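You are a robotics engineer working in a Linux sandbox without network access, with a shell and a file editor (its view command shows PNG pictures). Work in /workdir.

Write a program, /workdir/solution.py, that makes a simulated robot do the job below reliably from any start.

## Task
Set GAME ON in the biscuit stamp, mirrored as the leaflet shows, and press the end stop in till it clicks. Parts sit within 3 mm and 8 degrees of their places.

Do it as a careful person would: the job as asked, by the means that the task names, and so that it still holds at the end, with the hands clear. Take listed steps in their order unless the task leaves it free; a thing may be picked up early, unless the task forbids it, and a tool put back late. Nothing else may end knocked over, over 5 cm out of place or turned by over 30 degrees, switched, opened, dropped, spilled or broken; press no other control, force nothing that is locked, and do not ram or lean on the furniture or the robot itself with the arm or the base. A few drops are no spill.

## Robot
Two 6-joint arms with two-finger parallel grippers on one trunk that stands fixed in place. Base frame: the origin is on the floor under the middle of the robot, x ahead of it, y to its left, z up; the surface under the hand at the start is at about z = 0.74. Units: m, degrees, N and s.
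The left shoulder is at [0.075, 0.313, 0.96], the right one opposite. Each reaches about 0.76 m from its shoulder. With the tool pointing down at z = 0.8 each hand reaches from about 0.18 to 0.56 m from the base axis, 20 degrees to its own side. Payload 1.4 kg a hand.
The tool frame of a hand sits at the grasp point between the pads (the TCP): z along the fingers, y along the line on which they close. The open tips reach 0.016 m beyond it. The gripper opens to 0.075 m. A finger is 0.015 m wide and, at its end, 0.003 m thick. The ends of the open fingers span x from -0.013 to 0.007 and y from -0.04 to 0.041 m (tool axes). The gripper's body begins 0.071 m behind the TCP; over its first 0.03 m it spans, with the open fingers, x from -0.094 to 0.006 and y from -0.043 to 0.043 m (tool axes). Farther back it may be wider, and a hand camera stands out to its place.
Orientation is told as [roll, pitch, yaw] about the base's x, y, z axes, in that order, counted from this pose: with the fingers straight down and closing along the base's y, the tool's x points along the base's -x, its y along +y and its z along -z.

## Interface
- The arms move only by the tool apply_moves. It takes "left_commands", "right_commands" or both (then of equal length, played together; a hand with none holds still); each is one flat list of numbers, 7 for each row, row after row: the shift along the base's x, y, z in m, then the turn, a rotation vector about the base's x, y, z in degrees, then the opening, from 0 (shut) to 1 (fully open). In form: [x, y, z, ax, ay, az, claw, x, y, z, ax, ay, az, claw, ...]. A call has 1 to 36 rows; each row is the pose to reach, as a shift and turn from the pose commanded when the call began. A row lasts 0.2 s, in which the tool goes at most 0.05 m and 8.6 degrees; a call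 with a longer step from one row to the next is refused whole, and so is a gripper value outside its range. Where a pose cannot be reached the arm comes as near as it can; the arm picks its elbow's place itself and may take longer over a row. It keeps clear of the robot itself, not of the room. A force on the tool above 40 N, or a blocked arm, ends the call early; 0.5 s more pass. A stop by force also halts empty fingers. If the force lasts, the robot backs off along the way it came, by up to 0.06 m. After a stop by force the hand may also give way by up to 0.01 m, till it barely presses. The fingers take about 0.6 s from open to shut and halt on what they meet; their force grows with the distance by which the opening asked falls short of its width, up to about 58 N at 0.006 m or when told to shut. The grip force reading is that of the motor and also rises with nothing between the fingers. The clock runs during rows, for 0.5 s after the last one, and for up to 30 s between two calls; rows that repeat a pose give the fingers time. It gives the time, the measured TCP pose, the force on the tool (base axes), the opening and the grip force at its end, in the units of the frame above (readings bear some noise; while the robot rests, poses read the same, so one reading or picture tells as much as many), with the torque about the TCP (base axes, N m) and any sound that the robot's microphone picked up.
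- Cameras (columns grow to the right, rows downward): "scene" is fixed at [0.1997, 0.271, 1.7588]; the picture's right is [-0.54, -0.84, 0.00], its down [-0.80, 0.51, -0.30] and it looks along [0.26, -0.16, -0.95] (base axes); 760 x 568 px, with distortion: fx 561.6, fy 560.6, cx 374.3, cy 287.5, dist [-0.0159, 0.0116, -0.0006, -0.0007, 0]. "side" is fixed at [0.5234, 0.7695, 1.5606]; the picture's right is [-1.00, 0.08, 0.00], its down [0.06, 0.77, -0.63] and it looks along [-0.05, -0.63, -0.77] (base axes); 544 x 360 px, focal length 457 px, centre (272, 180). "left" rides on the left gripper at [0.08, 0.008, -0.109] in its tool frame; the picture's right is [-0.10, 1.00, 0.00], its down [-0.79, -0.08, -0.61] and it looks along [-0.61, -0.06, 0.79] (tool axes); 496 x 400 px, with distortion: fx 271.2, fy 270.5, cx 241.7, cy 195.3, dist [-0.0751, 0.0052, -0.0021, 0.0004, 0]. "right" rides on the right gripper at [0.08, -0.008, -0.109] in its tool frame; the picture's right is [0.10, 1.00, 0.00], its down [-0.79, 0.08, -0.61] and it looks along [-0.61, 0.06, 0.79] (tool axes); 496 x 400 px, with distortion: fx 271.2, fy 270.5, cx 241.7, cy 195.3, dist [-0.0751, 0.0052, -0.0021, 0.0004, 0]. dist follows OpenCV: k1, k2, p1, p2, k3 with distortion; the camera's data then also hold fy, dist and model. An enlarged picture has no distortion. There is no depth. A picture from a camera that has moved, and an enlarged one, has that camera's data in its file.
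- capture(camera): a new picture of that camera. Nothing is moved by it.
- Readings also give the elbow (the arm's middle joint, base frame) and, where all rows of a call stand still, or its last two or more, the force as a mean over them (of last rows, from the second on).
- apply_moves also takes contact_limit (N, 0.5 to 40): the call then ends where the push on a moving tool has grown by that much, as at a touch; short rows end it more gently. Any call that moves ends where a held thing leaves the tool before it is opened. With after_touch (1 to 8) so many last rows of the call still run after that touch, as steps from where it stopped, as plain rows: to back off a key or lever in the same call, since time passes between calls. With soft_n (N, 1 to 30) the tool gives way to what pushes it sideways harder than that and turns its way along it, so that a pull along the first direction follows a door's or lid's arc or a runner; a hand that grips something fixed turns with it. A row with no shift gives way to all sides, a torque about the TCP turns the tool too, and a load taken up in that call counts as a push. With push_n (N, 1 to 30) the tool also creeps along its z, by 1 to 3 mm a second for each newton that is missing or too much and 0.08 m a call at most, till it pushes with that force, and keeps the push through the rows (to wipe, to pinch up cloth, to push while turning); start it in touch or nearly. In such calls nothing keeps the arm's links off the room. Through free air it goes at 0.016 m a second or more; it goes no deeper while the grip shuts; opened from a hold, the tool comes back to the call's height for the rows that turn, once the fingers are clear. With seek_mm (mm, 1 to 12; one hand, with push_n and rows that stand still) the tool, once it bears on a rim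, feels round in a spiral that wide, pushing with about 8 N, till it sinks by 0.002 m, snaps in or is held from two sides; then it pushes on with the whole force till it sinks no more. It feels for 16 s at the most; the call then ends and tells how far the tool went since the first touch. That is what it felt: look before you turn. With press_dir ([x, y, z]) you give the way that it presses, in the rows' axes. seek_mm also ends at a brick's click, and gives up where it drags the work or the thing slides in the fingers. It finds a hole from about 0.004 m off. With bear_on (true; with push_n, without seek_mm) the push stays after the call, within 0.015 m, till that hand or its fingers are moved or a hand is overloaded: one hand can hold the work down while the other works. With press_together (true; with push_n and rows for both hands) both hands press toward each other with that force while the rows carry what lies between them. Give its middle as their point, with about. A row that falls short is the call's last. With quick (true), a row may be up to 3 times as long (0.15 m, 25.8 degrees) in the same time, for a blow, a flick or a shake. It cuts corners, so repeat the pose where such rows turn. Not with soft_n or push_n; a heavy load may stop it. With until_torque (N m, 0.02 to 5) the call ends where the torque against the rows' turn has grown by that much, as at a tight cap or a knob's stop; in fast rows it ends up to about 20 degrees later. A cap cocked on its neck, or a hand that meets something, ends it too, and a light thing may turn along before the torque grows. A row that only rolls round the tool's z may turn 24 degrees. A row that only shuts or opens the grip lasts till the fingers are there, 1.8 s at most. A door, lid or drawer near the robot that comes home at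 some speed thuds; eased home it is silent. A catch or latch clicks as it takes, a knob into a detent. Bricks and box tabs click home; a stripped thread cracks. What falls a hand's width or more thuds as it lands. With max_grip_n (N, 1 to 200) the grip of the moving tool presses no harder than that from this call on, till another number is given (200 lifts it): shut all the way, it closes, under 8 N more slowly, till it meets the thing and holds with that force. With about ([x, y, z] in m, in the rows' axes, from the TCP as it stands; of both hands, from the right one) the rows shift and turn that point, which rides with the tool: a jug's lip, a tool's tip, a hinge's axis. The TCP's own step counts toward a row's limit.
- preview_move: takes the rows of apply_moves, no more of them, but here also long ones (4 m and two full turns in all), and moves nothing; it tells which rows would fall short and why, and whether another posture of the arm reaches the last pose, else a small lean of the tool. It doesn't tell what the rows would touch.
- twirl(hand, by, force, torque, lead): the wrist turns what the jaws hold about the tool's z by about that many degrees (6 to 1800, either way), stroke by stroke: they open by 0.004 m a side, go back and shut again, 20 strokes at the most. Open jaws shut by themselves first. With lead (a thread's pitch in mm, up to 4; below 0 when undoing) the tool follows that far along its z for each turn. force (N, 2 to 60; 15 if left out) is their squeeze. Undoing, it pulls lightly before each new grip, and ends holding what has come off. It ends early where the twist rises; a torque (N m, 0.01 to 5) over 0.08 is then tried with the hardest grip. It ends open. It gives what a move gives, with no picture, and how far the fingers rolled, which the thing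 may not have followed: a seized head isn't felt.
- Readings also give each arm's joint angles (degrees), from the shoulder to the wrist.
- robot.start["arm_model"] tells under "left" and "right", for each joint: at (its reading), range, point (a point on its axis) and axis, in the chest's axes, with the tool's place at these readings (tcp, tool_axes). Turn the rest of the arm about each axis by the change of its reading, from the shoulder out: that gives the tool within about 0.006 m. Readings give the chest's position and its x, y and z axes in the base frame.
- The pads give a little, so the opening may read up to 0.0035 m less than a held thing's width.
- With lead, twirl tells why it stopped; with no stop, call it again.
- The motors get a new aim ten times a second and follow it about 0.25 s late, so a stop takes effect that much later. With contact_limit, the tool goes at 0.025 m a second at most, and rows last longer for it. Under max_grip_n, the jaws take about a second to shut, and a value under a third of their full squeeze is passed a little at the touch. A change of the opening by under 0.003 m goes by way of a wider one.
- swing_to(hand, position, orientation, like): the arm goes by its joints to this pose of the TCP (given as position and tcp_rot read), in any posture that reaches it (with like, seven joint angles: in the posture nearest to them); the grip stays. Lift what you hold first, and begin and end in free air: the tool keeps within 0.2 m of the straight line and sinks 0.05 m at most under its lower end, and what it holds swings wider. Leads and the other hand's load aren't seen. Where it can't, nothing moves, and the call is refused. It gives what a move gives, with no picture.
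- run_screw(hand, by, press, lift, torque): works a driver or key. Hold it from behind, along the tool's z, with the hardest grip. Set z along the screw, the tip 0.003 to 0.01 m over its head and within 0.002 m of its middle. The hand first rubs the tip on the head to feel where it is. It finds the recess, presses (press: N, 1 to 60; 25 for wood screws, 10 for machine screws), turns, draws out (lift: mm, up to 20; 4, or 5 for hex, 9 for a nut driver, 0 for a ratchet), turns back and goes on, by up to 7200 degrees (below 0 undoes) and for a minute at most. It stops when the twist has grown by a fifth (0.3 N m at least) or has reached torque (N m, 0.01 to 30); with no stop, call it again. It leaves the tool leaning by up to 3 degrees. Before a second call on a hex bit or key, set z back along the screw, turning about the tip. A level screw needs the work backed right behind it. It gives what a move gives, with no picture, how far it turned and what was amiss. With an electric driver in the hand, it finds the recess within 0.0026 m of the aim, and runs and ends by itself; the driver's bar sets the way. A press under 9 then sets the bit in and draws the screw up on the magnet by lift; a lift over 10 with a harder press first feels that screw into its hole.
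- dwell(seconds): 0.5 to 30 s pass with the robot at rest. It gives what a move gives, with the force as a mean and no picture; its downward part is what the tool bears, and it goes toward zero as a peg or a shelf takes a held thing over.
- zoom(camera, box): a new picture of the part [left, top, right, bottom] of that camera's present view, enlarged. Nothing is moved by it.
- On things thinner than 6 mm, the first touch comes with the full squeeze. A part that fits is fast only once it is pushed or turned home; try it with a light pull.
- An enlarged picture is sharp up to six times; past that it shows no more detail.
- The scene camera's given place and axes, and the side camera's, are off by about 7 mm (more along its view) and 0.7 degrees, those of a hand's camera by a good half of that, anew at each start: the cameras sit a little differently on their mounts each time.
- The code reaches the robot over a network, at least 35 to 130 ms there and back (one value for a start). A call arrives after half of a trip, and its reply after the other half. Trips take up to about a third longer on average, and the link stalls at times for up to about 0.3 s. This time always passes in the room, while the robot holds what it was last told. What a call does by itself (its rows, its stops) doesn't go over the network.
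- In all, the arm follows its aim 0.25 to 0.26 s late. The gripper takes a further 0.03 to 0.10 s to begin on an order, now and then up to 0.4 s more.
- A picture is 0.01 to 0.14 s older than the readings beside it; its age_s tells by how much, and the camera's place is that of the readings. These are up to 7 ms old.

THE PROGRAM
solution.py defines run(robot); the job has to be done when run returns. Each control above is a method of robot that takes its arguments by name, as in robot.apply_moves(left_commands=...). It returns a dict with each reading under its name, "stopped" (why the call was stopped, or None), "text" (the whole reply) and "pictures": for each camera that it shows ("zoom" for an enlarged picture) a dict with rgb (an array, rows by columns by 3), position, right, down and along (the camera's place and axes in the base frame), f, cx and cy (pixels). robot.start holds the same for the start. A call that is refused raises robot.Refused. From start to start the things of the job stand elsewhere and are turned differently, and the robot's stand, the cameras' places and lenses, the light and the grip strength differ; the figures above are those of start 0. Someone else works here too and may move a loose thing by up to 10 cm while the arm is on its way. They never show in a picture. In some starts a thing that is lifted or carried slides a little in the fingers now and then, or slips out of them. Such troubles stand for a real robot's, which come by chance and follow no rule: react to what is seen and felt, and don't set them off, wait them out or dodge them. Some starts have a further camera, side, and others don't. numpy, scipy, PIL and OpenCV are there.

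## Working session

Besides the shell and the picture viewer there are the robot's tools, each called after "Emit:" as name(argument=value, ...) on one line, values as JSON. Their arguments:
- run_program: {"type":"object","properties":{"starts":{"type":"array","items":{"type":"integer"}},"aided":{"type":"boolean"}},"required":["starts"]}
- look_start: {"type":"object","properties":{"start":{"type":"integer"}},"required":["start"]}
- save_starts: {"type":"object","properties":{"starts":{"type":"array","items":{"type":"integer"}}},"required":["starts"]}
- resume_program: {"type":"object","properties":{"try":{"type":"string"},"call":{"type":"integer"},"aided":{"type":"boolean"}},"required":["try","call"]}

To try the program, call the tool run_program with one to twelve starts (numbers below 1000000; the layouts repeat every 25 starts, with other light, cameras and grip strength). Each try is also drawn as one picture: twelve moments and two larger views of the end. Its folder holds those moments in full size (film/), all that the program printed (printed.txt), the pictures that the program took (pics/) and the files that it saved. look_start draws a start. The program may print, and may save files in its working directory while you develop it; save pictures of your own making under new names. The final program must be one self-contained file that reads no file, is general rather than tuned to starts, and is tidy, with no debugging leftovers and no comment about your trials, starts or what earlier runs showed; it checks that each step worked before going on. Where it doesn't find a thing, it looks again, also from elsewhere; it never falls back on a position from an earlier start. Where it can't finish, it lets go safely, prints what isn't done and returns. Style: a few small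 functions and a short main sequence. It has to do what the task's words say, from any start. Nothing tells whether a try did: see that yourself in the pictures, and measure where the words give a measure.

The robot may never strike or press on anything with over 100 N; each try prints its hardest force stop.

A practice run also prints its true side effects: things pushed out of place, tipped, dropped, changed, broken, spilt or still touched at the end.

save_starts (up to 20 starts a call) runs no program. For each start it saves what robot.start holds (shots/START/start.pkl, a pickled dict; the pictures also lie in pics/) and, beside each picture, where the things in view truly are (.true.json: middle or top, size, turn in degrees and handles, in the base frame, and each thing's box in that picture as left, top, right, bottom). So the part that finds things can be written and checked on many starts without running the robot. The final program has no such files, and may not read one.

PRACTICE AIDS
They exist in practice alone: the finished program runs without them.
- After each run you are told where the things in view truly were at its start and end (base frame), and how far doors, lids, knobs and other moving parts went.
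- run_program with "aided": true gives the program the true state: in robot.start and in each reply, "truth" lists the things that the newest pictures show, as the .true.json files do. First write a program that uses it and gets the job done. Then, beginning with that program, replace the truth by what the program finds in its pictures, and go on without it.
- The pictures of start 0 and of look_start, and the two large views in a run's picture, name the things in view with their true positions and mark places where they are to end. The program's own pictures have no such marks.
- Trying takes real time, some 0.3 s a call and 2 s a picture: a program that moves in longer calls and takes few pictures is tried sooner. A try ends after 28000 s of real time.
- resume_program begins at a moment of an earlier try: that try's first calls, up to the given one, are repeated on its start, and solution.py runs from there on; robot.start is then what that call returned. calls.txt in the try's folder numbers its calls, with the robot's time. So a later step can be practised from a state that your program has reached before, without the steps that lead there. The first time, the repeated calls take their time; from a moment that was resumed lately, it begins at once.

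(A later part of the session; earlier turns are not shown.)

```bash
cd /workdir && cat src/vis.py
```

```text
# ---------------------------------------------------------------- shapes (in mm)

class Part:
    """A convex piece of one paint."""

    def __init__(self, corners, paint):
        hull = ConvexHull(np.array(corners, float) * MM)
        self.corners, self.paint = hull.points[hull.vertices], paint
        self.planes = np.unique(hull.equations.round(7), axis=0)
        edges = [hull.points[np.delete(facet, k)] for i, facet in enumerate(hull.simplices)
                 for k, other in enumerate(hull.neighbors[i])
                 if other > i and hull.equations[i, :3] @ hull.equations[other, :3] < 0.99]
        counts = [int(norm(b - a) / (2 * MM if norm(b - a) > 0.05 else 0.8 * MM)) for a, b in edges]
        self.marks = np.array([(a + (b - a) * (i + 0.5) / count, (b - a) / norm(b - a))
                               for (a, b), count in zip(edges, counts) for i in range(count)])

    def hit(self, origin, rays):
        """Distances along the rays to this piece (inf at a miss) and the way it faces there."""
        slope = self.planes[:, :3] @ rays.T + 1e-12
        reach = -(self.planes[:, :3] @ origin + self.planes[:, 3])[:, None] / slope
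        entry = np.where(slope < 0, reach, -np.inf)
        near, far = entry.max(0), np.where(slope > 0, reach, np.inf).min(0)
        return np.where((near <= far) & (near > 0), near, np.inf), self.planes[entry.argmax(0), :3]


def box(xs, ys, zs, paint, bevel=0.0):
    corners = np.array(list(itertools.product(xs, ys, zs)), float)
    inward = np.sign(corners.mean(0) - corners) * bevel
    return Part(np.vstack([corners + inward * (1 - axis) for axis in (X, Y, Z)]), paint)


def prism(outline, span, axis, paint):
    return Part([np.insert(np.array(corner, float), axis, end) for corner in outline for end in span], paint)


GLYPHS = {"N": "10001 11001 11001 10101 10011 10011 10001", "O": "01110 10001 10001 10001 10001 10001 01110",
          "E": "11111 10000 10000 11110 10000 10000 11111", "M": "10001 11011 10101 10101 10001 10001 10001",
          "A": "01110 10001 10001 11111 10001 10001 10001", "G": "01110 10001 10000 10111 10001 10001 01111"}


def tile_shape(name):
    """A tile or the end stop; a letter is mirrored, with its head toward y."""
    if name == "stop":
        return [box((-12, 12), (-15, 15), (0, 7), name, 1), box((-12, 12), (-8.9, 8.9), (5, 18), name, 1)]
    foot = [(a * x, b * y) for a in (-1, 1) for b in (-1, 1) for x, y in ((10, 13.8), (8.8, 15))]
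    parts = [prism(foot, (0, 2.6), 2, name), box((-10, 10), (-11, 11), (2.6, 18), name, 0.5)]
    for row, dots in enumerate(GLYPHS.get(name, "").split()):
        for run in re.finditer("1+", dots):
            parts.append(box((2.5 - np.array(run.span())) * 3, (np.array([3.5, 2.5]) - row) * 2.71, (18, 21), "letter"))
    return parts


def stamp_shape():
    """The stamp, with its bay toward x."""
    parts = [box((-100, 100), (-26, 26), (0, 14), "wood", 1.5), box((-89, 89), (-20.65, 20.65), (14, 17), "white"),
             prism([(84, 17), (89, 17), (89, 24.4), (85.8, 24.4), (84, 22.6)], (-20.65, 20.65), 1, "white")]
    for s in (-1, 1):
        bay_wall = np.array([(15.7, 17), (20.65, 17), (20.65, 24.4), (17.5, 24.4), (15.7, 22.6)]) * (s, 1)
        lip = np.array([(-84, 15.7), (57.8, 15.7), (57.8, 13.05), (53.8, 11.55), (-84, 11.55)]) * (1, s)
        parts += [box((-84, 57.8), (s * 15.7, s * 20.65), (17, 24.4), "white"),
                  prism(bay_wall, (57.8, 84), 0, "white"), prism(lip, (21.5, 24.4), 2, "white")]
    return parts + [box((-89, -84), (-20.65, 20.65), (17, 32), "white")]


TIP = np.array([(6, 0, 16), (6, 2.3, 16), (6, 2.9, 15.4), (-4.7, 0, 16), (-4.7, 2.3, 16),
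                (6, 0, -4), (6, 6.3, -4), (-25.3, 0, -4), (-25.3, 2, -4)])
SHANK = np.vstack([TIP[5:], [(6, 0, -50), (6, 24, -50), (-66, 0, -50), (-66, 6, -50)]])


def finger_shape(gap, pieces=(TIP, SHANK)):
    return [Part((piece + gap / MM / 2 * Y) * (1, s, 1), "finger") for piece in pieces for s in (-1, 1)]


ORDER = ("N", "O", "blank", "E", "M", "A", "G", "stop")
SHAPES = {name: tile_shape(name) for name in ORDER} | {"stamp": stamp_shape()}


# ---------------------------------------------------------------- pictures

HUES = {name: np.reshape(pale_and_deep, (2, 2)) for name, pale_and_deep in {
    "N": (0.2, -0.33, 0.42, -0.68), "O": (-0.3, -0.27, -0.65, -0.5), "E": (-0.38, 0.47, -0.85, 0.95),
    "M": (0.5, -0.18, 0.88, -0.38), "A": (0.53, 0.55, 0.74, 1.6), "G": (0.8, 0.13, 1.4, 0.3),
    "stop": (0.16, 0.88, 0.23, 1.7), "teal": (-0.8, 0.04, -1.05, 0.05), "wood": (0.35, 0.4, 0.4, 0.5),
    "table": (0.18, 0.39, 0.21, 0.45), "white": (0.02, 0.09, 0.03, 0.1)}.items()}
UNLIT = {"white": np.array([(0.02, 0.09), (0.08, 0.25)]), "wood": np.array([(0.18, 0.21), (0.4, 0.5)])}
DARK = ("blank", "finger")


def hue(rgb):
    """The ratios of red to green and of green to blue, for colours measured against the table's brightness."""
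    logs = np.log(np.maximum(rgb, 0) + 0.04)
    return logs[..., :2] - logs[..., 1:]


def ramp(value, low, high):
    return np.clip((value - low) / (high - low), 0, 1)


def fill(image, pixels, value):
    cv2.fillConvexPoly(image, cv2.convexHull((pixels * 16).astype(np.int32)), value, shift=4)


class View:
    """A picture without distortion, scaled to the table's brightness, and the place of its camera."""

    def __init__(self, picture, T=None, wide=None):
        rgb, self.f, self.centre = picture["rgb"], picture["f"], np.array([picture["cx"], picture["cy"]]) - 0.5
        axes = np.array([picture[key] for key in ("right", "down", "along")]).T
        self.T = pose(turn(turn_vector(axes)), picture["position"]) if T is None else T
        if "dist" in picture:
            lens = lambda fy: np.array([[self.f, 0, self.centre[0]], [0, fy, self.centre[1]], [0, 0, 1]])
            rgb = cv2.undistort(rgb, lens(picture["fy"]), np.array(picture["dist"], float), None, lens(self.f))
        self.rgb = cv2.GaussianBlur(rgb.astype(np.float32), (0, 0), 0.6)
        self.cast, self.light = (wide.cast, wide.light) if wide else self.first_tone()
        sample = self.rgb[::4, ::4].reshape(-1, 3)
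        tints = hue(sample / max(np.percentile(sample, 70), 1)) - HUES["table"][0]
        table = np.linalg.norm(tints - self.cast, axis=1) < 0.15
        if table.mean() > 0.1:
            self.cast, self.light = np.median(tints[table], axis=0), np.median(sample[table].mean(1))
        self.rgb /= np.float32(self.light)

    def first_tone(self):
        """A first guess at the colour cast and the light, from the warmer colours where the table lies."""
        rgb = np.vstack([*self.sample(self.project(GRID[::3, ::3])), *self.rgb[::40, ::40]])
        light = max(np.nanpercentile(rgb, 70), 1)
        return np.nanpercentile(hue(rgb / light), 70, axis=0) - HUES["table"][0], light

    def project(self, points):
        p = apply(inv(self.T), points)
        return self.centre + self.f * p[..., :2] / np.maximum(p[..., 2:], 0.02)

    def rays(self, pixels):
        flat = (np.asarray(pixels) - self.centre) / self.f
        return np.concatenate([flat, np.ones_like(flat[..., :1])], -1) @ self.T[:3, :3].T

    def on_level(self, points, height):
        """Where these points seem to lie on a level plane."""
        eye = self.T[:3, 3]
        return eye + (points - eye) * (height - eye[2]) / np.minimum(points[..., 2:] - eye[2], -MM)

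    def sample(self, pixels, hidden=()):
        """The colours at these pixels; nan outside the picture and behind the hidden shapes."""
        rgb, pixels = self.rgb.copy() if hidden else self.rgb, pixels.astype(np.float32)
        for part, T in placed(hidden):
            fill(rgb, self.project(apply(T, part.corners)), (np.nan,) * 3)
        return cv2.remap(rgb, pixels[..., 0], pixels[..., 1], cv2.INTER_LINEAR, borderValue=(np.nan,) * 3)

    def likeness(self, rgb, paint, lit=True):
        """From 0 to 1, how much these colours look like a paint. Unlit white takes some of the table's tint."""
        shade, tint = rgb.mean(-1), hue(rgb) - self.cast
        if paint in DARK:
            return np.nan_to_num(ramp(shade, 0.68, 0.36) * ramp(np.linalg.norm(tint - (0.05, 0.1), axis=-1), 0.5, 0.35))
        paint = "white" if paint == "letter" else paint
        away = {}
        for name, (pale, deep) in (HUES if lit else HUES | UNLIT).items():
            depth = np.clip((tint - pale) @ (deep - pale) / norm(deep - pale) ** 2, 0, 1)
            away[name] = np.linalg.norm(tint - pale - depth[..., None] * (deep - pale), axis=-1)
        lead = away.pop(paint) - np.min(list(away.values()), axis=0)
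        bright = ramp(shade, 0.45, 0.7) if paint == "white" and lit else 1
        return np.nan_to_num(ramp(lead, 0.08, -0.08) * bright)


# ---------------------------------------------------------------- fitting shapes to pictures

def placed(shapes):
    return [(part, T) for parts, T in shapes for part in parts]


def corners_of(parts):
    return np.vstack([part.corners for part in parts])


def search(view, parts, T, radius, yaws, grain, riders=(), hidden=()):
    """The best match near T of a shape and of what rides on it, by painted areas as seen on a level plane."""
    pieces = [(part.paint, apply(at, part.corners)) for part, at in placed([(parts, pose()), *riders])]
    corners = apply(T, corners_of(parts))
    middle = (corners.min(0) + corners.max(0)) / 2
    size, level = np.linalg.norm((corners - middle)[:, :2], axis=1).max(), middle[2] + 0.2 * np.ptp(corners[:, 2])
    slant = norm((view.T[:3, 3] - middle)[:2]) / (view.T[2, 3] - level)
    if T[:3, 2] @ (view.T[:3, 3] - middle) < 0:
        pieces.reverse()
    half, slack = int((size + 0.006 + 0.016 * min(abs(slant), 3)) / grain), int(radius / grain)
    steps = np.arange(-half - slack, half + slack + 1) * grain
    grid = np.stack([*np.meshgrid(middle[0] + steps, middle[1] + steps), np.full((len(steps),) * 2, level)], -1)
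    rgb = view.sample(view.project(grid), hidden)
    paints = list(dict.fromkeys(paint for paint, _ in pieces))
    masks = [view.likeness(rgb, paint).astype(np.float32) for paint in paints]
    weights = np.array([1 if any(part.paint == paint for part in parts) else 0.5 for paint in paints])
    shown = np.isfinite(rgb[..., 0]).astype(np.float32)

    def mean_over(mask, area):
        total = lambda image: cv2.matchTemplate(image, area.astype(np.float32), cv2.TM_CCORR)
        return total(mask) / np.maximum(area.sum() if shown.all() else total(shown), 0.4 * area.sum() + 1)

    best = (-np.inf, T)
    for yaw in yaws:
        turned = pose(turn(yaw * Z), middle) @ pose(p=-middle) @ T
        drawn, scores = np.zeros((2 * half + 1,) * 2, np.uint8), []
        for paint, points in pieces:
            fill(drawn, (view.on_level(apply(turned, points), level) - middle)[:, :2] / grain + half, paints.index(paint) + 1)
        for k, mask in enumerate(masks):
            inside = drawn == k + 1
            near = cv2.distanceTransform((~inside).astype(np.uint8), cv2.DIST_L2, 3) * grain < 0.002 + 0.06 * size
            outside = (drawn > 0 if paints[k] == "letter" else near) & ~inside
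            scores.append(mean_over(mask, inside) - mean_over(mask, outside))
        areas = np.bincount(drawn.ravel(), minlength=len(masks) + 1)[1:]
        score = np.average(scores, axis=0, weights=weights * np.minimum(areas * (grain / 0.008) ** 2, 1) + 1e-6)
        _, top, _, at = cv2.minMaxLoc(score.astype(np.float32))
        if top > best[0]:
            best = (top, moved(turned, np.r_[(np.array(at) - slack) * grain, 0, 0, 0, 0]))
    return best


def first_hits(view, pieces, pixels):
    """For each pixel: how far off the first piece is, which one it is (-1 for none), and the way it faces."""
    rays, count = view.rays(pixels), len(pixels)
    ranges, which, faces = np.full(count, 9.0), np.full(count, -1), np.zeros((count, 3))
    for k, (part, T) in enumerate(pieces):
        outline = view.project(apply(T, part.corners))
        near = np.flatnonzero(np.all((pixels > outline.min(0) - 1) & (pixels < outline.max(0) + 1), axis=1))
        distance, facing = part.hit(apply(inv(T), view.T[:3, 3]), rays[near] @ T[:3, :3])
        closer = distance < ranges[near]
        ranges[near[closer]], which[near[closer]], faces[near[closer]] = distance[closer], k, facing[closer]
    return ranges, which, faces


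def shading(view, parts, T):
    """From 0 to 1, how well a shape's faces account for the light and dark within its outline."""
    outline = view.project(apply(T, corners_of(parts)))
    pixels = np.stack(np.meshgrid(*np.linspace(outline.min(0), outline.max(0), 50).T), -1)
    _, which, faces = first_hits(view, placed([(parts, T)]), pixels.reshape(-1, 2))
    inside = cv2.erode((which >= 0).reshape(50, 50).astype(np.uint8), np.ones((5, 5)), borderValue=0).ravel() > 0
    logs = np.log(np.nan_to_num(view.sample(pixels)).reshape(-1, 3) + 0.04)
    labels = which + faces @ (0.1, 0.2, 0.4)
    spread = lambda chosen: np.abs(logs[chosen] - np.median(logs[chosen], axis=0)).sum() + 1e-9
    return 1 - sum(spread(inside & (labels == label)) for label in set(labels[inside])) / spread(inside)


def visible_edges(view, parts, T, others):
    """Points on the visible edges of a shape's main paint, the ways out across them, and which ones are inner edges.
    A tile's top shows no colour when it is seen at a glancing angle."""
    main = next(part.paint for part in parts if part.paint != "wood")
    points, along = np.vstack([part.marks for part in parts if part.paint != "wood"]).transpose(1, 0, 2)
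    pixels = view.project(apply(T, points))
    across = (view.project(apply(T, points + along * MM)) - pixels)[:, ::-1] * (1, -1)
    across /= np.linalg.norm(across, axis=1)[:, None] + 1e-9
    depth = apply(inv(view.T) @ T, points)[:, 2]
    aside = across * (0.03 * MM * view.f / depth)[:, None]
    ranges, which, faces = first_hits(view, placed([(parts, T), *others]), np.vstack([pixels - aside, pixels + aside, pixels]))
    ranges, which, up = (values.reshape(3, -1) for values in (ranges, which, faces[:, 2]))
    hidden = (which >= len(parts)) & ((ranges < depth + 1 * MM) | (main == "white"))
    inside = np.all((pixels > 3) & (pixels < np.array(view.rgb.shape[1::-1]) - 4), axis=1) & (depth > 0.03)
    seen = inside & (ranges[2] > depth - 0.02 * MM) & ~hidden[0] & ~hidden[1]
    painted = np.isin(which[:2], [k for k, part in enumerate(parts) if part.paint == main])
    if main == "white":
        (a, b), jump = painted, np.abs(ranges[0] - ranges[1]) > 2 * MM
        top_a = np.where(jump, ranges[0] < ranges[1], up[0] > up[1])
        inner = a & b & (jump | (np.abs(up[0] - up[1]) > 0.5)) & (np.where(top_a, up[0], up[1]) > 0.99)
        flip = np.where(inner, ~top_a, b)
    else:
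        eye = apply(inv(T), view.T[:3, 3])
        a, b = painted & ~((up[:2] > 0.3) & (eye[2] - points[:, 2] < 0.33 * norm(eye)))
        inner, flip = (a != b) & painted.all(0), b
    keep = seen & ((a != b) | inner)
    return points[keep], np.where(flip[:, None], -across, across)[keep], inner[keep], main


def edge_offsets(view, pixels, across, inner, paint, reach):
    """How far across each point the picture's edge lies, in pixels, and how clear it is."""
    steps = np.arange(-reach - 3, reach + 4)
    sideways = across[:, ::-1] * (1, -1)
    lines = pixels[:, None] + steps[:, None] * across[:, None]
    rgb = sum(view.sample(lines + k * sideways[:, None]) for k in (-1, 0, 1)) / 3
    like, shade = view.likeness(rgb, paint), np.nan_to_num(rgb.mean(2))
    change = np.nan_to_num(rgb[:, 2:-4] - rgb[:, 4:-2])
    if paint in DARK:
        gate = ramp(like[:, :-6], 0, 0.6) * ramp(shade[:, 6:] / (shade[:, :-6] + 0.02), 1.1, 1.5)
        gate *= np.maximum(ramp(shade[:, 6:], 0.34, 0.46), inner[:, None])
    elif paint == "white":
        either = view.likeness(rgb, paint, lit=False)
        gate = np.where(inner[:, None], like[:, :-6] * either[:, 6:] * (change.sum(2) > 0),
                        np.clip(either[:, :-6] - either[:, 6:] * ramp(shade[:, 6:], 0.3, 0.45), 0, 1))
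    else:
        gate = np.clip(like[:, :-6] - like[:, 6:] * ~inner[:, None], 0, 1)
    strength = np.linalg.norm(change, axis=2)
    peak = np.zeros_like(gate, bool)
    peak[:, 1:-1] = (strength[:, 1:-1] >= strength[:, :-2]) & (strength[:, 1:-1] > strength[:, 2:])
    contrast = np.minimum(strength / (0.2 + 0.8 * shade[:, 3:-3]), 0.5)
    score = peak * gate * contrast * np.exp(-0.7 * (steps[3:-3] / reach) ** 2)
    k, every = np.clip(score.argmax(1), 1, 2 * reach - 1), np.arange(len(pixels))
    left, middle, right = (strength[every, k + i] for i in (-1, 0, 1))
    fraction = np.clip(0.5 * (right - left) / np.maximum(2 * middle - left - right, 1e-6), -0.5, 0.5)
    return k - reach + fraction, ramp(score[every, k], 0.04, 0.15)


def fit(view, parts, T, doubt, others=(), reaches=(3, 2, 1.2, 0.8, 0.6), prior=None):
    """Refines a pose by the shape's edges; doubt is its spread beforehand, reaches are how far to look, in mm.
    Gives the share of the edges met, taken for the direction in which it is worst, and the pose."""
    prior = T if prior is None else prior
    known = np.diag(1 / np.square(doubt)) if np.ndim(doubt) == 1 else np.linalg.inv(doubt)
    for reach in reaches:
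        points, across, inner, paint = visible_edges(view, parts, T, others)
        if len(points) < 12:
            return 0.0, prior
        scale = view.f / np.median(apply(inv(view.T) @ T, points)[:, 2]) * MM
        begin = view.project(apply(T, points))
        offset, clear = edge_offsets(view, begin, across, inner, paint, max(3, int(round(reach * scale))))
        clear *= ~inner | (reach < 2.5)
        measure = lambda at: np.sum((view.project(apply(at, points)) - begin) * across, axis=1)
        J = np.stack([measure(moved(T, step * 1e-5)) / 1e-5 for step in np.eye(6)], 1)
        floor = max(0.4, 0.12 * scale)
        for width in np.geomspace(max(reach * scale, 2 * floor), max(0.25 * reach * scale, floor), 6):
            miss = offset - measure(T)
            weight = clear / (1 + (miss / width) ** 2) ** 2 / (4 * floor) ** 2
            information = known + J.T @ (J * weight[:, None])
            T = moved(T, np.linalg.solve(information, J.T @ (weight * miss) + known @ difference(prior, T)))
    met = (np.abs(offset - measure(T)) < 3 * floor) & (clear > 0.2)
    ways = J[:, :2] / (np.linalg.norm(J[:, :2], axis=1)[:, None] + 1e-9) * np.where(inner, 0.4, 1)[:, None]
    shares = eigvalsh(ways.T @ (ways * met[:, None]) + 4 * met.mean() * np.eye(2), ways.T @ ways + 4 * np.eye(2))
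    return shares[0], T
```

```bash
cd /workdir && cat src/see.py src/plan.py src/dev.py build.sh
```

```text
# ---------------------------------------------------------------- finding the parts

TABLE, FLOOR, WALL = 0.74, 0.017, 0.0244
GRID = np.stack([*np.meshgrid(np.arange(0.24, 0.74, 0.002), np.arange(-0.54, 0.54, 0.002))], -1)
GRID = np.dstack([GRID, np.full(GRID.shape[:2], TABLE + 0.014)])
CUBE = np.array(list(itertools.product((-1, 1), repeat=3)))
FIXED_DOUBT = np.array([0.02, 0.02, 0.02, 0.7 * DEG, 0.7 * DEG, 10 * DEG])
FALLEN_DOUBT = np.array([0.02, 0.02, 0.003, 5 * DEG, 5 * DEG, 10 * DEG])
FIRST_DOUBT = np.array([0.01, 0.01, 0.01, 2.5 * DEG, 2.5 * DEG, 6 * DEG])
NEXT_DOUBT = np.array([0.004, 0.004, 0.0025, 0.8 * DEG, 0.8 * DEG, 2 * DEG])
SYMMETRIC = ("N", "O", "blank", "stop")


def slot(name):
    """Where a part ends up along the stamp."""
    return 0.071 if name == "stop" else -0.074 + 0.02 * ORDER.index(name)


def in_stamp(stamp, x, height=0.0):
    return stamp @ pose(p=(x, 0, FLOOR + height))


def in_channel(stamp, name, x):
    """The pose of a part that stands in the channel; the stop rides a little high till it is pressed."""
    return in_stamp(stamp, x, 0.002 * (name == "stop"))


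def rested(name, spot, R):
    """The pose of a tile that is turned over by R and lies on a spot."""
    lowest = (corners_of(SHAPES[name]) @ R[2]).min()
    return spot @ pose(R, (*-0.01 * R[:2, 2], -lowest))


def over_channel(stamp, T):
    x, y, _ = apply(inv(stamp), T[:3, 3])
    return abs(x) < 0.092 and abs(y) < 0.022


def at_lips(stamp, T):
    """Whether a part is at the stretch of the channel that can be entered only through the bay."""
    return over_channel(stamp, T) and apply(inv(stamp), T[:3, 3])[0] < 0.064


def in_bay(name, stamp, T):
    """Whether a part stands on the bay's floor, the right way round."""
    at = inv(stamp) @ T
    along = abs(at[0, 0]) if name in SYMMETRIC else at[0, 0]
    return np.all(np.abs(at[:3, 3] - (0.071, 0, FLOOR)) < (0.007, 0.0035, 0.0045)) and min(along, at[2, 2]) > 0.985


class Camera:
    """A fixed camera, or one that rides on an arm."""

    def __init__(self, robot, name, arm=None):
        self.robot, self.name, self.arm = robot, name, arm
        self.wide = View(robot.start["pictures"][name])
        self.mount = inv(arm.T) @ self.wide.T if arm else None

    def place(self):
        return self.arm.T @ self.mount if self.arm else self.wide.T

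    def capture(self):
        self.wide = View(self.robot.capture(camera=self.name)["pictures"][self.name], self.place(), self.wide)
        return self.wide

    def zoom(self, points):
        """An enlarged picture that holds these points."""
        self.wide.T, size = self.place(), np.array(self.wide.rgb.shape[1::-1])
        pixels = np.clip(self.wide.project(points), 0, size)
        half = size * np.clip(np.max(np.ptp(pixels, axis=0) / size) / 2, 1 / 12, 0.5)
        centre = np.clip((pixels.min(0) + pixels.max(0)) / 2, half, size - half)
        reply = self.robot.zoom(camera=self.name, box=[int(round(v)) for v in (*centre - half, *centre + half)])
        return View(reply["pictures"]["zoom"], self.place(), self.wide)

    def level(self, stamp):
        """Shifts a fixed camera along its view till the stamp stands on the table, and gives the stamp's pose."""
        along = self.wide.T[:3, 2]
        step = np.r_[along * (TABLE - stamp[2, 3]) / along[2] * (self.arm is None), 0, 0, 0]
        self.wide.T = moved(self.wide.T, step)
        return moved(stamp, step)

    def calibrate(self):
        """Corrects where a hand's camera sits, by the open fingertips in its picture."""
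        tips, shanks = finger_shape(Arm.SPAN, [TIP]), finger_shape(Arm.SPAN, [SHANK])
        view = self.zoom(apply(self.arm.T, CUBE * (0.01, 0.05, 0.015)))
        view.T, T, share = self.mount, np.eye(4), 0
        for reaches in ((9, 7, 5, 4, 3), (3, 2, 1.2), (0.8, 0.6, 0.6)):
            share, T = fit(view, tips, T, np.repeat([0.005, 0.4 * DEG], 3), [(shanks, T)], reaches, np.eye(4))
        note("calibrate", self.name, share, T[:3, 3] / MM)  # dbg
        if share > 0.52:
            self.mount = inv(T) @ self.mount
        return share > 0.52


def blobs(view, paint, least):
    """Places on the table where a patch of a paint stands out by at least so much, the clearest first."""
    mask = view.likeness(view.sample(view.project(GRID)), paint).astype(np.float32)
    strength = cv2.GaussianBlur(mask, (0, 0), 4) - 1.3 * cv2.blur(mask, (35, 35))
    peaks = (strength == cv2.dilate(strength, np.ones((15, 15)))) & (strength > least)
    return GRID[peaks][np.argsort(-strength[peaks])] - 0.014 * Z


def loaded(stamp, tiles):
    """The shapes of the tiles in the stamp; tiles tells where along it each one stands."""
    return [(SHAPES[name], in_channel(stamp, name, x)) for name, x in tiles.items()]


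def track_stamp(view, guess, radius, yaws, doubt, tiles, hidden=()):
    """The best fit of the stamp within a radius and some turns of a guess."""
    def refine(T, *stages):
        prior = T
        for reaches in stages:
            share, T = fit(view, SHAPES["stamp"], T, doubt, [*loaded(T, tiles), *hidden], reaches, prior)
        return share - min(0.02 * (difference(T, guess)[2] / doubt[2]) ** 2, 0.2), T

    best = refine(guess, (3, 2, 1.2, 0.8, 0.6))
    if best[0] < 0.8:
        riders = [([box((-10, 10), (-11, 11), (7, 19), name)], in_stamp(pose(), x)) for name, x in tiles.items()]
        _, T = search(view, SHAPES["stamp"], guess, radius, yaws, 1.5 * MM, riders, hidden)
        for x in (0, -7, 7, -14, 14):
            if best[0] < 0.77:
                best = max(best, refine(T @ pose(p=x * MM * X), (7, 5, 4, 3), (2, 1.2, 0.8, 0.6)), key=first)
    return best


def bay_ahead(view, stamp):
    """How much more the lips over an empty channel break off toward x than at the other end."""
    xs = np.arange(-76, 77, 2) * MM
    lips = np.array([[(x, y, WALL) for x in xs] for y in (-0.0135, 0.0135)])
    shade = np.nan_to_num(view.sample(view.project(apply(stamp, lips))).mean(-1))
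    change = np.minimum(np.abs(shade / (np.median(shade, axis=1)[:, None] + 1e-6) - 1), 1)
    return change[:, xs > 0.06].mean() - change[:, xs < -0.06].mean()


def find_stamp(camera, before, tiles):
    """The stamp's pose, or None. Its ends are told apart by the bay, and later by how it lay before."""
    def look(guess, ends):
        view = camera.zoom(apply(guess, CUBE * (0.11, 0.036, 0.02) + 0.018 * Z))
        yaw = np.arctan2(guess[1, 0], guess[0, 0])
        fits = [track_stamp(view, pose(turn((yaw + end) * Z), guess[:3, 3]), 0.012, np.arange(-6, 7, 1.5) * DEG, FIXED_DOUBT, tiles)
                for end in ends]
        note("stamp", camera.name, [f[0] for f in fits], [bay_ahead(view, f[1]) for f in fits])  # dbg
        return max([fit for fit in fits if before is not None or bay_ahead(view, fit[1]) > 0.1], key=first, default=(0, None))

    share, T = (0, None) if before is None else look(before, [0])
    if share < 0.7:
        _, guess = search(camera.wide, SHAPES["stamp"], pose(p=(0.46, 0, TABLE)), 0.27, np.arange(0, 180, 5) * DEG, 2.5 * MM)
        ends = [0, np.pi] if before is None else [np.pi * (guess[:3, 0] @ before[:3, 0] < 0)]
        share, T = max((share, T), look(guess, ends), key=first)
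    return camera.level(T) if share > 0.5 else None


def match_tile(view, name, guess, doubt, others, known=False):
    """How well a tile lying near a guess matches a view, and its pose. A known turn is favoured."""
    def match(T, radius, yaw, *starts):
        score, T = search(view, SHAPES[name], T, radius, (yaw + np.arange(-8, 9, 4)) * DEG, 0.6 * MM)
        share, T = max((fit(view, SHAPES[name], start, doubt, others) for start in (T, *starts)), key=first)
        return score + share, T

    score, T = match(guess, 0.012, 0, *(guess @ pose(p=x * MM * X) for x in (-3, 0, 3))) if known else (0, guess)
    if score > 1.2:
        return score + 0.4, T
    _, found = search(view, SHAPES[name], guess, 0.012, np.arange(0, 360, 7.5) * DEG, 0.6 * MM)
    yaws = range(0, 180 if name in SYMMETRIC and guess[2, 2] > 0.9 else 360, 90)
    return max([(score + 0.4, T)] + [match(found, 0.006, yaw) for yaw in yaws], key=first)


def match_fallen(view, name, place, upright, stamp, others):
    """The best match of a tile that has fallen over near a place, or onto the stamp.
    It counts for less where the upright pose accounts better for the shading."""
    turns = [turn(90 * DEG * Y), turn((119 if name == "stop" else 105) * DEG * X), turn(np.pi * Y)]
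    spot = pose(p=view.on_level(place + 0.014 * Z, stamp[2, 3] + WALL + 0.014) - 0.014 * Z)
    if over_channel(stamp, spot):
        guesses = [rested(name, spot, R) for R in (np.eye(3), *turns)]
    else:
        guesses = [rested(name, pose(p=place), R) for R in turns]
    matches = [match_tile(view, name, guess, FALLEN_DOUBT, others) for guess in guesses]
    lack = lambda T: max(shading(view, SHAPES[name], upright) - shading(view, SHAPES[name], T), 0)
    return max(((score - 0.15 - 0.7 * lack(T), T) for score, T in matches), key=first)


def find_tile(camera, name, stamp, tiles, last):
    """A tile's pose, on the table or in the stamp, or None. It is looked for first where it was left."""
    others = [(SHAPES["stamp"], stamp), *loaded(stamp, {other: x for other, x in tiles.items() if other != name})]
    last = last if last is not None and last[2, 2] > 0.9 else None
    guesses = [] if last is None else [last]
    for place in blobs(camera.wide, name, 0.015)[:6]:
        inside, on_top = (pose(stamp[:3, :3], camera.wide.on_level(place + 0.014 * Z, stamp[2, 3] + 0.014 + height) - 0.014 * Z)
                          for height in (FLOOR, WALL))
        guess = pose(p=place) if not over_channel(stamp, inside) else on_top if at_lips(stamp, inside) and name not in tiles else inside
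        guesses += [guess] * (last is None or norm((guess - last)[:2, 3]) > 0.008)
    best, looks = (0.9, None), []
    for guess in guesses:
        doubt = FIXED_DOUBT * (1, 1, 0.05 if over_channel(stamp, guess) else 0.2, 1, 1, 1)
        known = guess is last or name in tiles and over_channel(stamp, guess)
        view = camera.zoom(apply(guess, CUBE * 0.03))
        match = match_tile(view, name, guess, doubt, others, known)
        note("tile", camera.name, name, *match)  # dbg
        best = max(best, match, key=first)
        looks.append((view, view.on_level(guess[:3, 3] + 0.014 * Z, TABLE + 0.014) - 0.014 * Z, match[1]))
        if best[0] > 1.3:
            looks = looks[-1:] * bool(best[0] < 1.6)
            break
    for view, place, upright in looks:
        match = match_fallen(view, name, place, upright, stamp, others)
        note("fallen", camera.name, name, *match)  # dbg
        best = max(best, match, key=first)
    return best[1]


def track_held(view, name, tool, T, others, settled):
    """The share of a held tile's edges that are met, and its pose: T, unless it has clearly slid or turned."""
    axes = np.kron(np.eye(2), tool[:3, :3])
    doubt = lambda slide, spin: axes @ np.diag(np.square([slide, 0.3 * MM, slide, 0.4 * DEG, spin, 0.4 * DEG])) @ axes.T
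    share, near = fit(view, SHAPES[name], T, doubt(0.1 * MM, 0.2 * DEG) if settled else doubt(1 * MM, 1 * DEG), others,
                      (0.6,) if settled else (3, 2, 1.2, 0.8, 0.6))
    best = (share + 0.15, share, T if settled else near)
    for spin, spread in ((0, 0.5), (0, 5), (-8, 5), (8, 5)) if share < 0.6 else ():
        start = moved(T, np.r_[0, 0, 0, spin * DEG * tool[:3, 1]])
        share, far = fit(view, SHAPES[name], start, doubt(3 * MM, spread * DEG), others, (7, 5, 4, 3, 2, 1.2, 0.8, 0.6))
        unlikely = norm(difference(far, T) / np.repeat([14 * MM, 16 * DEG], 3)) ** 2
        best = max(best, (share * (share > 0.55) - unlikely, share, far), key=first)
    return best[1:]


# ---------------------------------------------------------------- choosing grasps

HOVER, LIFTED, TRUNK = 0.055, 0.0108, 0.162
FINGER_POINTS = np.vstack([TIP] + [TIP[[0, 1, 3, 4]] * (1 - k) + TIP[5:] * k for k in (0.2, 0.4, 0.7)]
                          + [SHANK[:4] * (1 - k) + SHANK[4:] * k for k in (0.2, 0.5)]) * MM
LATTICE = np.array(list(itertools.product((-1, 0, 1), repeat=3)))
BODY_POINTS = np.vstack([LATTICE * (15, 22, 15) @ turn(37 * DEG * Y) + (87, 0, -118),
                         LATTICE * (52, 46, 15) + (-44, 0, -84),
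                         LATTICE * (52, 75, 25) + (-44, 0, -126)]) * MM


def hand_points(gap):
    finger = FINGER_POINTS + gap / 2 * Y
    return np.vstack([finger, finger * (1, -1, 1), BODY_POINTS])


def stamp_blocks(stamp, count):
    """The stamp with so many tiles in it, as blocks: a pose, half sizes, a height and a rounding."""
    row = in_stamp(stamp, -0.084 + 0.01 * count)
    return [(stamp, (0.089, 0.021), WALL, 0), (stamp, (0.1, 0.026), 0.014, 0),
            (in_stamp(stamp, -0.0865), (0.0025, 0.021), 0.015, 0), (row, (0.01 * count, 0.011), 0.021 if count else 0, 0)]


def loose_blocks(view, stamp, tile):
    """The other tiles on the table, as round blocks."""
    apart = lambda place: norm(place[:2] - tile[:2, 3]) > 0.02 and np.any(np.abs(apply(inv(stamp), place)[:2]) > (0.115, 0.042))
    return [(pose(p=place), (0, 0), 0.025, 0.017) for paint in (*ORDER, "teal", "wood")
            for place in list(filter(apart, blobs(view, paint, 0.1)))[:3]]


def clearance(points, blocks):
    least = points[:, 2].min() - TABLE
    for T, half, height, rounding in blocks:
        p = apply(inv(T), points)
        beside = np.linalg.norm(np.maximum(np.abs(p[:, :2]) - half, 0), axis=1) - rounding
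        least = min(least, np.maximum(beside, p[:, 2] - height).min())
    return least


def strain(arm, T, gap, blocks, shift):
    """How awkward a tool pose is, by tilt, joint limits and nearness to things; inf where it won't do."""
    joints = [arm.inverse(moved(T, np.r_[shift + height * Z, 0, 0, 0]), 2 * DEG) for height in (0, HOVER)]
    if joints[0] is None or joints[1] is None or T[1, 3] * arm.side < -0.17:
        return np.inf
    room = np.minimum(joints - arm.LOW, arm.HIGH - joints).min(0)
    farther = pose(T[:3, :3], T[:3, 3] + shift + 0.03 * (T[:3, 3] - arm.base) * (1, 1, 0) + HOVER * Z)
    points = apply(T, hand_points(gap))
    free = clearance(points, [block for block in blocks if norm(block[0][:3, 3] - T[:3, 3]) < 0.3])
    ahead = np.max(points[:, 0] - 0.45 * (points[:, 2] - TABLE)) - max(0.61, T[0, 3] + 0.015)
    aside = np.abs(points[:, 1]).max() - max(0.45, abs(T[1, 3]) + 0.06)
    behind = TRUNK - points[:, 0].min() - shift[0]
    if free < 0.0015 or ahead > 0.01 or behind > 0:
        return np.inf
    tilt = np.arccos(min(-T[2, 2], 1))
    return ((tilt / (30 * DEG)) ** 2 + 5 * ramp(tilt, 33 * DEG, 50 * DEG) + 3 * np.sum(ramp(room, 25 * DEG, 0) ** 2)
            + ramp(free, 0.008, 0) ** 2 + 3 * ramp(ahead, -0.01, 0.01) + 5 * ramp(aside, 0, 0.04)
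            + 5 * ramp(behind, -0.035, 0) + 2 * (arm.inverse(farther) is None))


class Grasp:
    """A hold on two sides of a tile: the tool's pose in the tile's frame, and the width between the pads.
    A rough one, askew or on a fallen tile, serves only to bring the tile to a better spot."""

    def __init__(self, name, quarter, tilt, skew=0.0, fallen=False):
        R = turn((quarter * np.pi / 2 + skew) * Z) @ turn(-tilt * Y) @ DOWN
        pad = R @ (0.001, 0, 0.014 if fallen else 0.011)
        self.T = pose(R, (-pad[0], -pad[1], 0.0115 - pad[2] if fallen else LIFTED - (TIP @ R[2]).min() * MM))
        self.name, self.endwise, self.skew, self.rough, self.misses = name, quarter % 2 == 1, skew, fallen or skew != 0, 0
        self.width = ((0.0178, 0.024) if name == "stop" else (0.022, 0.02))[quarter % 2]
        self.opening = (0.03 if fallen and not self.endwise else self.width) + 0.014 + 0.02 * abs(np.sin(skew))

    def lean(self):
        """How far the tile must lean when it is set down from this hold."""
        tilt = np.arctan2(-self.T[2, 0], -self.T[2, 2])
        return tilt - np.clip(tilt, -25 * DEG, 50 * DEG)

    def over(self, spot):
        """The tool's pose for setting the tile down on a spot."""
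        return rested(self.name, spot, turn(self.lean() * self.T[:3, 1])) @ self.T


def grasps(name, skews=(0,), fallen=False):
    return [Grasp(name, quarter, tilt * DEG, skew * DEG, fallen) for quarter in range(4) for skew in skews
            for tilt in (range(-180, 180, 10) if fallen else range(-15, 56, 5))]


def bay_poses(name, stamp):
    """The poses in which a part may go into the bay."""
    T = in_stamp(stamp, 0.0712, 0.0035)
    return [T, T @ pose(turn(np.pi * Z))] if name in SYMMETRIC else [T]


def free_spots(view):
    """Poses on bare places of the table, in easy reach of both arms."""
    rgb = view.sample(view.project(GRID - 0.014 * Z))
    bare = (view.likeness(rgb, "table") + view.likeness(rgb, "wood") > 0.5).astype(np.uint8)
    room = cv2.distanceTransform(cv2.medianBlur(bare, 3), cv2.DIST_L2, 3)[::5, ::5].ravel() * 0.002
    places = GRID[::5, ::5].reshape(-1, 3) - 0.014 * Z
    rank = np.linalg.norm(places[:, :2] - (0.35, 0), axis=1) - 2 * np.minimum(room, 0.06)
    spots = []
    for place in places[np.argsort(np.where((room > 0.03) & (places[:, 0] > 0.29), rank, np.inf))[:600]]:
        if all(norm(place - other) > 0.08 for other in spots):
            spots.append(place)
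    return [pose(turn(yaw * DEG * Z), spot) for spot in spots[:6] for yaw in range(0, 360, 20)]


def pusher(R, stamp):
    """For shut fingers turned by R: the TCP's offset from the middle of the pushed tile's rear foot edge,
    and the slope of the finger where it meets the tile."""
    tips = np.vstack([TIP, TIP * (1, -1, 1)]) * MM @ (stamp[:3, :3].T @ R).T
    lift = 0.0105 - tips[:, 2].min()
    shares = np.linspace(0, 1, 41)[:, None, None, None]
    points = (tips[:, None] * shares + tips[None] * (1 - shares)).reshape(-1, 3) + lift * Z
    low, high = (points[points[:, 2] < top] for top in (0.015, 0.018))
    touching = high[high[:, 0] < high[:, 0].min() + 0.3 * MM]
    offset = np.array([-high[:, 0].min(), -touching[:, 1].mean(), lift])
    return offset, np.arctan2(low[:, 0].min() - high[:, 0].min(), 0.003)


def push_pose(R, stamp, x):
    """The pose in which shut fingers turned by R touch the back of a tile at x in the channel."""
    return pose(R, apply(stamp, pusher(R, stamp)[0] + (x + 0.01, 0, FLOOR)))


def press_pose(R, stamp, x):
    """The pose in which shut fingers turned by R touch the top of a part at x in the channel."""
    tips = np.vstack([TIP, TIP * (1, -1, 1)]) * MM @ R.T
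    lowest = tips[tips[:, 2] < tips[:, 2].min() + 1 * MM]
    return pose(R, in_stamp(stamp, x, 0.021)[:3, 3] - lowest.mean(0))


def leanings(arm, place):
    """Tool orientations that lean away from an arm's base, with any roll."""
    heading = np.arctan2(*(place - arm.base)[1::-1])
    return [turn(heading * Z) @ turn(-tilt * DEG * Y) @ turn(roll * DEG * Z) @ DOWN
            for tilt in range(0, 56, 5) for roll in range(-90, 91, 15)]


import pickle, time
LOG = []
_run = run


def note(*a):
    LOG.append(("note", a))


class _Proxy:
    def __init__(s, r):
        s.r, s.start, s.Refused, s.n = r, r.start, r.Refused, 0
        LOG.append(("start", 0, {}, s.strip(r.start)))

    def strip(s, rep):
        out = dict(rep)
        out["pictures"] = {c: {k: v for k, v in p.items() if k != "rgb"} for c, p in (rep.get("pictures") or {}).items()}
        return out

    def __getattr__(s, n):
        def f(**k):
            s.n += 1
            rep = getattr(s.r, n)(**k)
            LOG.append((n, s.n, k, s.strip(rep)))
            return rep
        return f


def run(robot):
    try:
        _run(_Proxy(robot))
    finally:
        pickle.dump(LOG, open("log.pkl", "wb"))
#!/bin/bash
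cd /workdir
if [ "$1" = final ]; then cat src/{arm,vis,see,plan,job}.py | grep -v '# dbg$' > solution.py; else cat src/{arm,vis,see,plan,job,dev}.py > solution.py; fi
python3 -c "import ast;ast.parse(open('solution.py').read())" && wc -l solution.py
```

```bash
cd /workdir && cat tools.py lg.py v3.py w2.py t4.py; ls; ls runs | tail -30
```

```text
import cv2, numpy as np, pickle
def br(im): return np.clip(im.astype(float)*(235/np.percentile(im,99.7)),0,255).astype(np.uint8)
def sheet(ims,name,cols=4,w=440,rgb=True):
    h=int(w*0.8); out=[]
    for im in ims:
        s=min(w/im.shape[1],h/im.shape[0]); r=cv2.resize(im,None,fx=s,fy=s,interpolation=cv2.INTER_AREA if s<1 else cv2.INTER_CUBIC)
        c=np.zeros((h,w,3),np.uint8); c[:r.shape[0],:r.shape[1]]=r[:h,:w]; out.append(c[...,::-1] if rgb else c)
    while len(out)%cols: out.append(out[0]*0)
    cv2.imwrite('/workdir/pics/'+name,np.vstack([np.hstack(out[i:i+cols]) for i in range(0,len(out),cols)]))
def lib(*names):
    g={}
    exec(compile(''.join(open(f'/workdir/src/{n}.py').read() for n in names),'lib','exec'),g)
    return g
NAMES={'purple letter tile':'N','blue letter tile':'O','blank tile':'blank','green letter tile':'E','pink letter tile':'M','orange letter tile':'A','red letter tile':'G','end stop':'stop','biscuit stamp':'stamp'}
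def overlay(g,view,items,crop=True,k=3):
    im=cv2.resize(br(view.rgb),None,fx=k,fy=k,interpolation=cv2.INTER_CUBIC); allp=[]
    for parts,T,others in items:
        P,ac,inner,_=g['visible_edges'](view,parts,T,others)
        if not len(P): continue
        uv=(view.project(g['apply'](T,P))+.5)*k-.5; allp.append(uv)
        for (u,v),i in zip(uv,inner): cv2.circle(im,(int(round(u)),int(round(v))),2,(255,0,0) if i else (0,255,255),-1)
    if crop and allp:
        a=np.vstack(allp); lo=np.maximum(a.min(0)-40,0).astype(int); hi=(a.max(0)+40).astype(int); im=im[lo[1]:hi[1],lo[0]:hi[0]]
    return im
np.set_printoptions(precision=2,suppress=True,linewidth=220)
import json,glob,os
def picture(run,n,cam=None):
    f=sorted(glob.glob(f'/workdir/runs/{run}/pics/{n:03d}_{cam or "*"}.png'))[0]
    p=json.load(open(f[:-4]+'.json')); p['rgb']=cv2.imread(f)[...,::-1].copy(); return p
def log(run): return pickle.load(open(glob.glob(f'/workdir/runs/{run}')[0]+'/log.pkl','rb'))
def full():
    g=lib('arm','vis','see','plan','job'); g['note']=lambda *a:None; return g
_logs={}
def picture(run,n,cam=None):
    d=glob.glob(f'/workdir/runs/{run}')[0]
    if n==0: f=f'{d}/pics/000_{cam}.png'
    else:
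        if d not in _logs: _logs[d]=[e[1] for e in log(run) if e[0] in('zoom','capture')]
        fs=sorted((x for x in glob.glob(d+'/pics/*.png') if '/000_' not in x),key=lambda x:int(os.path.basename(x).split('_')[0]))
        f=fs[_logs[d].index(n)]
    p=json.load(open(f[:-4]+'.json')); p['rgb']=cv2.imread(f)[...,::-1].copy(); return p
def sub(f,a,b):
    f='/workdir/src/'+f+'.py'; s=open(f).read(); assert s.count(a)==1,(f,a,s.count(a)); open(f,'w').write(s.replace(a,b))
class Fake:
    def __init__(s,run):
        s.run=run; s.L=log(run); s.start=dict(s.L[0][3]); s.start['pictures']={c:picture(run,0,c) for c in s.start['pictures']}
    def zoom(s,**k): return {'pictures':{'zoom':picture(s.run,s.n)}}
    def capture(s,camera): return {'pictures':{camera:picture(s.run,s.n)}}
class Replay:
    """job state of a logged run: at(n) gives (arm, view) for picture call n"""
    def __init__(s,g,run):
        s.g=g; s.r=Fake(run); s.job=g['Job'](s.r); n=0
        for e in s.r.L:
            if e[0]=='zoom': n=e[1]
            if e[0]=='note' and e[1][0]=='calibrate' and e[1][2]>0.52:
                arm=s.sync(n); s.job.eyes[arm].calibrate()
    def sync(s,n):
        last=[e for e in s.r.L if e[0] in('apply_moves','swing_to','dwell') and e[1]<n][-1]
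        for a in s.job.arms: a.read(last[3])
        s.r.n=n; cam=[e for e in s.r.L if e[0] in('zoom','capture') and e[1]==n][0][2]['camera']
        return {a.hand:a for a in s.job.arms}.get(cam)
    def at(s,n):
        arm=s.sync(n); return arm,s.job.eyes[arm].zoom(np.eye(3))
    def notes(s,n=None,kind=None):
        k=0;out=[]
        for e in s.r.L:
            if e[0]!='note': k=e[1]
            elif (n is None or k==n) and (kind is None or e[1][0]==kind): out.append((k,*e[1]))
        return out
def metpic(g,view,parts,T,others,k=4,crop=None):
    P,ac,inner,paint=g['visible_edges'](view,parts,T,others); MM=0.001
    scale=view.f/np.median(g['apply'](g['inv'](view.T)@T,P)[:,2])*MM; b=view.project(g['apply'](T,P))
    off,clear=g['edge_offsets'](view,b,ac,inner,paint,max(3,int(round(0.6*scale)))); met=(np.abs(off)<3*max(.4,.12*scale))&(clear>.2)
    im=cv2.resize(br(view.rgb),None,fx=k,fy=k,interpolation=cv2.INTER_CUBIC); uv=(b+.5)*k-.5
    for (u,v),m,c in zip(uv,met,clear): cv2.circle(im,(int(round(u)),int(round(v))),2,(0,200,0) if m else (255,0,0) if c<=.2 else (0,0,255),-1)
    a=uv if crop is None else (view.project(g['apply'](T,crop))+.5)*k
    lo=np.maximum(a.min(0)-30,0).astype(int); hi=(a.max(0)+30).astype(int); return im[lo[1]:hi[1],lo[0]:hi[0]]
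def truths(run,lo,hi,names):
    last=None
    for e in log(run):
        if e[0] in('zoom','capture') and lo<=e[1]<=hi:
            s=' '.join('%s %s %.0f/%.0f z0=%.0f'%(NAMES[t['name']],(np.array(t['centre'])*1000).round().astype(int),t['yaw'],t['tilt'],t['foot_top_z'][0]*1000) for t in e[3].get('truth',[]) if NAMES.get(t['name']) in names)
            if s and s!=last: print('  truth',e[1],s); last=s
from tools import *
import sys,glob
g=lib('arm'); MM,DEG=g['MM'],g['DEG']
def fmt(v):
    if isinstance(v,np.ndarray) and v.shape==(4,4):
        R=v[:3,:3]; return '<%.1f %.1f %.1f|%.1f %.1f %.1f>'%(*v[:3,3]*1000,np.arctan2(R[2,1],R[2,2])/DEG,-np.arcsin(R[2,0])/DEG,np.arctan2(R[1,0],R[0,0])/DEG)
    if isinstance(v,np.ndarray) and v.shape==(3,3): return 'R(tilt %.0f)'%(np.arccos(min(1,-v[2,2]))/DEG)
    if isinstance(v,np.ndarray): return '['+' '.join('%.1f'%x for x in v.ravel())+']'
    if isinstance(v,(float,np.floating)): return '%.2f'%v
    if isinstance(v,list): return '['+' '.join(fmt(x) for x in v)+']' if len(v)<5 and not any(isinstance(x,tuple) for x in v) else '[%d]'%len(v)
    return str(v)
if __name__=='__main__':
    L=pickle.load(open(glob.glob(f'runs/{sys.argv[1]}')[0]+'/log.pkl','rb'))
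    lo,hi=(int(sys.argv[2]),int(sys.argv[3])) if len(sys.argv)>3 and sys.argv[2].isdigit() else (0,1e9)
    only=[a for a in sys.argv[2:] if not a.isdigit()]
    n=0;last=-1
    for e in L:
        if e[0]!='note':
            n=e[1]
            if lo<=n<=hi and e[0] in('apply_moves','swing_to','dwell') and ('moves' in only or e[3].get('stopped') or 'heard' in e[3]):
                r=e[3]; h='left' if 'left_commands' in e[2] or e[2].get('hand')=='left' else 'right'; c=e[2].get(h+'_commands',[0]*7)
                print(f"   {n} {h[0]} t={r['t']:.0f} rows={len(c)//7} cmd={fmt(np.array(c[-7:-4])*1000)} p={fmt(np.array(r[h+'_position'])*1000)} F={fmt(np.array(r[h+'_contact_force']))} gap={r[h+'_finger_gap']*1000:.1f}",r.get('stopped') or '',r.get('heard',''))
        elif lo<=n<=hi and e[1][0]!='aim' and (not [o for o in only if o!='moves'] or e[1][0] in only): print(n,*[fmt(v) for v in e[1]])
from tools import *
import sys
g=full(); globals().update(g); ims=[]
for a in sys.argv[1:]:
    run,n=a.split(':'); n=int(n); R=Replay(g,run); L=R.r.L
    cap=[e[1] for e in L if e[0]=='capture' and e[1]<n][-1]
    sv=[x for x in R.notes(None,'survey') if x[0]>=n][0]; name,stamp,tile=sv[2:5]
    wide=View(picture(run,cap)); view=View(picture(run,n),None,wide)
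    # camera level shift
    cam=Camera(R.r,'scene'); 
    for x in R.notes(None,'stamp'):
        pass
    view.T=view.T.copy()
    zs=[x[0] for x in R.notes(None,'stamp') if x[0]<n][-1]
    v0=View(picture(run,zs),None,wide); s,T=track_stamp(v0,stamp,0.012,np.arange(-6,7,1.5)*DEG,FIXED_DOUBT,{})
    view.T[:3,3]+=stamp[:3,3]-T[:3,3]
    ims.append(overlay(g,view,[(SHAPES[name],tile,[(SHAPES['stamp'],stamp)])],crop=False,k=2))
sheet(ims,'a.png',2,900)
from tools import *
import sys
from lg import fmt
g=full(); globals().update(g); ims=[]
def scene_state(run,n):
    R=Replay(g,run); L=R.r.L
    cap=[e[1] for e in L if e[0]=='capture' and e[1]<n][-1]
    sv=[x for x in R.notes(None,'survey') if x[0]>=n][0]; name,stamp,tile=sv[2:5]
    wide=View(picture(run,cap)); view=View(picture(run,n),None,wide)
    zs=[x[0] for x in R.notes(None,'stamp') if x[0]<n][-1]
    done={o:slot(o) for o in ORDER[:ORDER.index(name)]}
    v0=View(picture(run,zs),None,wide); s,T=track_stamp(v0,stamp,0.012,np.arange(-6,7,1.5)*DEG,FIXED_DOUBT,done)
    view.T[:3,3]+=stamp[:3,3]-T[:3,3]
    return view,name,stamp,tile,[(SHAPES['stamp'],stamp)]+loaded(stamp,done)
if __name__=='__main__':
  for a in sys.argv[1:]:
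    run,n=a.split(':'); n=int(n); view,name,stamp,tile,others=scene_state(run,n)
    guess=in_stamp(stamp,0.0703); doubt=FIXED_DOUBT*(1,1,.05,1,1,1)
    sc,T=search(view,SHAPES[name],guess,0.012,np.arange(-8,9,4)*DEG,0.6*MM); print('search',sc,fmt(inv(stamp)@T))
    for st in (T,guess):
        sh,T2=fit(view,SHAPES[name],st,doubt,others); print(' fit',sh,fmt(inv(stamp)@T2))
    ims.append(metpic(g,view,SHAPES[name],T2,others,k=4,crop=CUBE*0.022))
    like=view.likeness(view.rgb,name); c=view.project(apply(T2,CUBE*0.022)); lo=c.min(0).astype(int); hi=c.max(0).astype(int)
    ims.append(np.dstack([(like[lo[1]:hi[1],lo[0]:hi[0]]*255).astype(np.uint8)]*3))
    ims.append(np.clip(view.rgb[lo[1]:hi[1],lo[0]:hi[0]]*300,0,255).astype(np.uint8))
    for p in [(0,0,18),(13,0,0),(0,13,2.6),(0,-13,2.6),(-13,0,0)]:
        print('  shade',p,view.sample(view.project(apply(T2,np.array([[p]])*MM))))
  sheet(ims,'a.png',3,600)
from tools import *
import time,json,glob,sys
g=lib('arm','vis','see','plan','job'); g['note']=lambda *a:None; globals().update(g)
class R: pass
for s in range(12):
    r=R(); r.start=pickle.load(open(f'shots/{s}/start.pkl','rb')); job=Job(r)
    th={}
    for f in glob.glob(f'shots/{s}/pics/*.true.json'):
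        for t in json.load(open(f))['things']: th[NAMES.get(t['name'],t['name'])]=pose(turn(t['yaw']*DEG*Z),[*t['centre'][:2],t['foot_top_z'][0]])
    job.stamp=th['stamp']; job.view=job.fixed[0].wide; out=[]; t0=time.time()
    for k,n in enumerate(ORDER):
        if n not in th: continue
        job.tile=th[n]; job.blocks=stamp_blocks(job.stamp,k)+[(T,(0,0),.025,.017) for m,T in th.items() if m in ORDER[k+1:] or 'letter' in m]
        rec=[]; g['note']=lambda *a:rec.append(a)
        try:
            arm,gr,T=job.plan(n); out.append(f"{n}:{arm.hand[0]}{'x' if gr.endwise else 'y'}{np.arccos(-gr.T[2,2])/DEG:.0f}{'' if over_channel(job.stamp,T) else '*'}({rec[-1][2]:.1f})")
        except Setback as e: out.append(n+':FAIL')
    print(s,' '.join(out),round(time.time()-t0))
b1.py
b2.py
b3.py
b4.py
b5.py
b6.py
build.sh
c1.py
c2.py
cast.py
f1.py
f2.py
f3.py
fing.pkl
fing_fit.pkl
fr.npy
hb.py
ins.py
k1.py
keep.pkl
lg.py
m1.py
m2.py
m3.py
m4.py
m5.py
m6.py
m7.py
mv.py
o1.txt
o2.txt
obs1.pkl
p1.py
pics
pr.py
runs
sh.py
shots
sl.py
solution.py
solution_dev_backup.py
src
src_017
src_old
st.py
start0
t1.py
t2.py
t3.py
t4.py
t5.py
tools.py
v1.py
v2.py
v3.py
v4.py
v5.py
v6.py
w1.py
w2.py
017_start81
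017_start82
017_start83
017_start84
017_start85
017_start86
018_start100
018_start101
018_start102
018_start103
018_start104
018_start105
018_start106
018_start107
018_start108
018_start109
018_start110
018_start111
019_start12
019_start13
019_start14
019_start15
019_start16
019_start17
019_start18
019_start19
019_start20
019_start21
019_start22
019_start23
```

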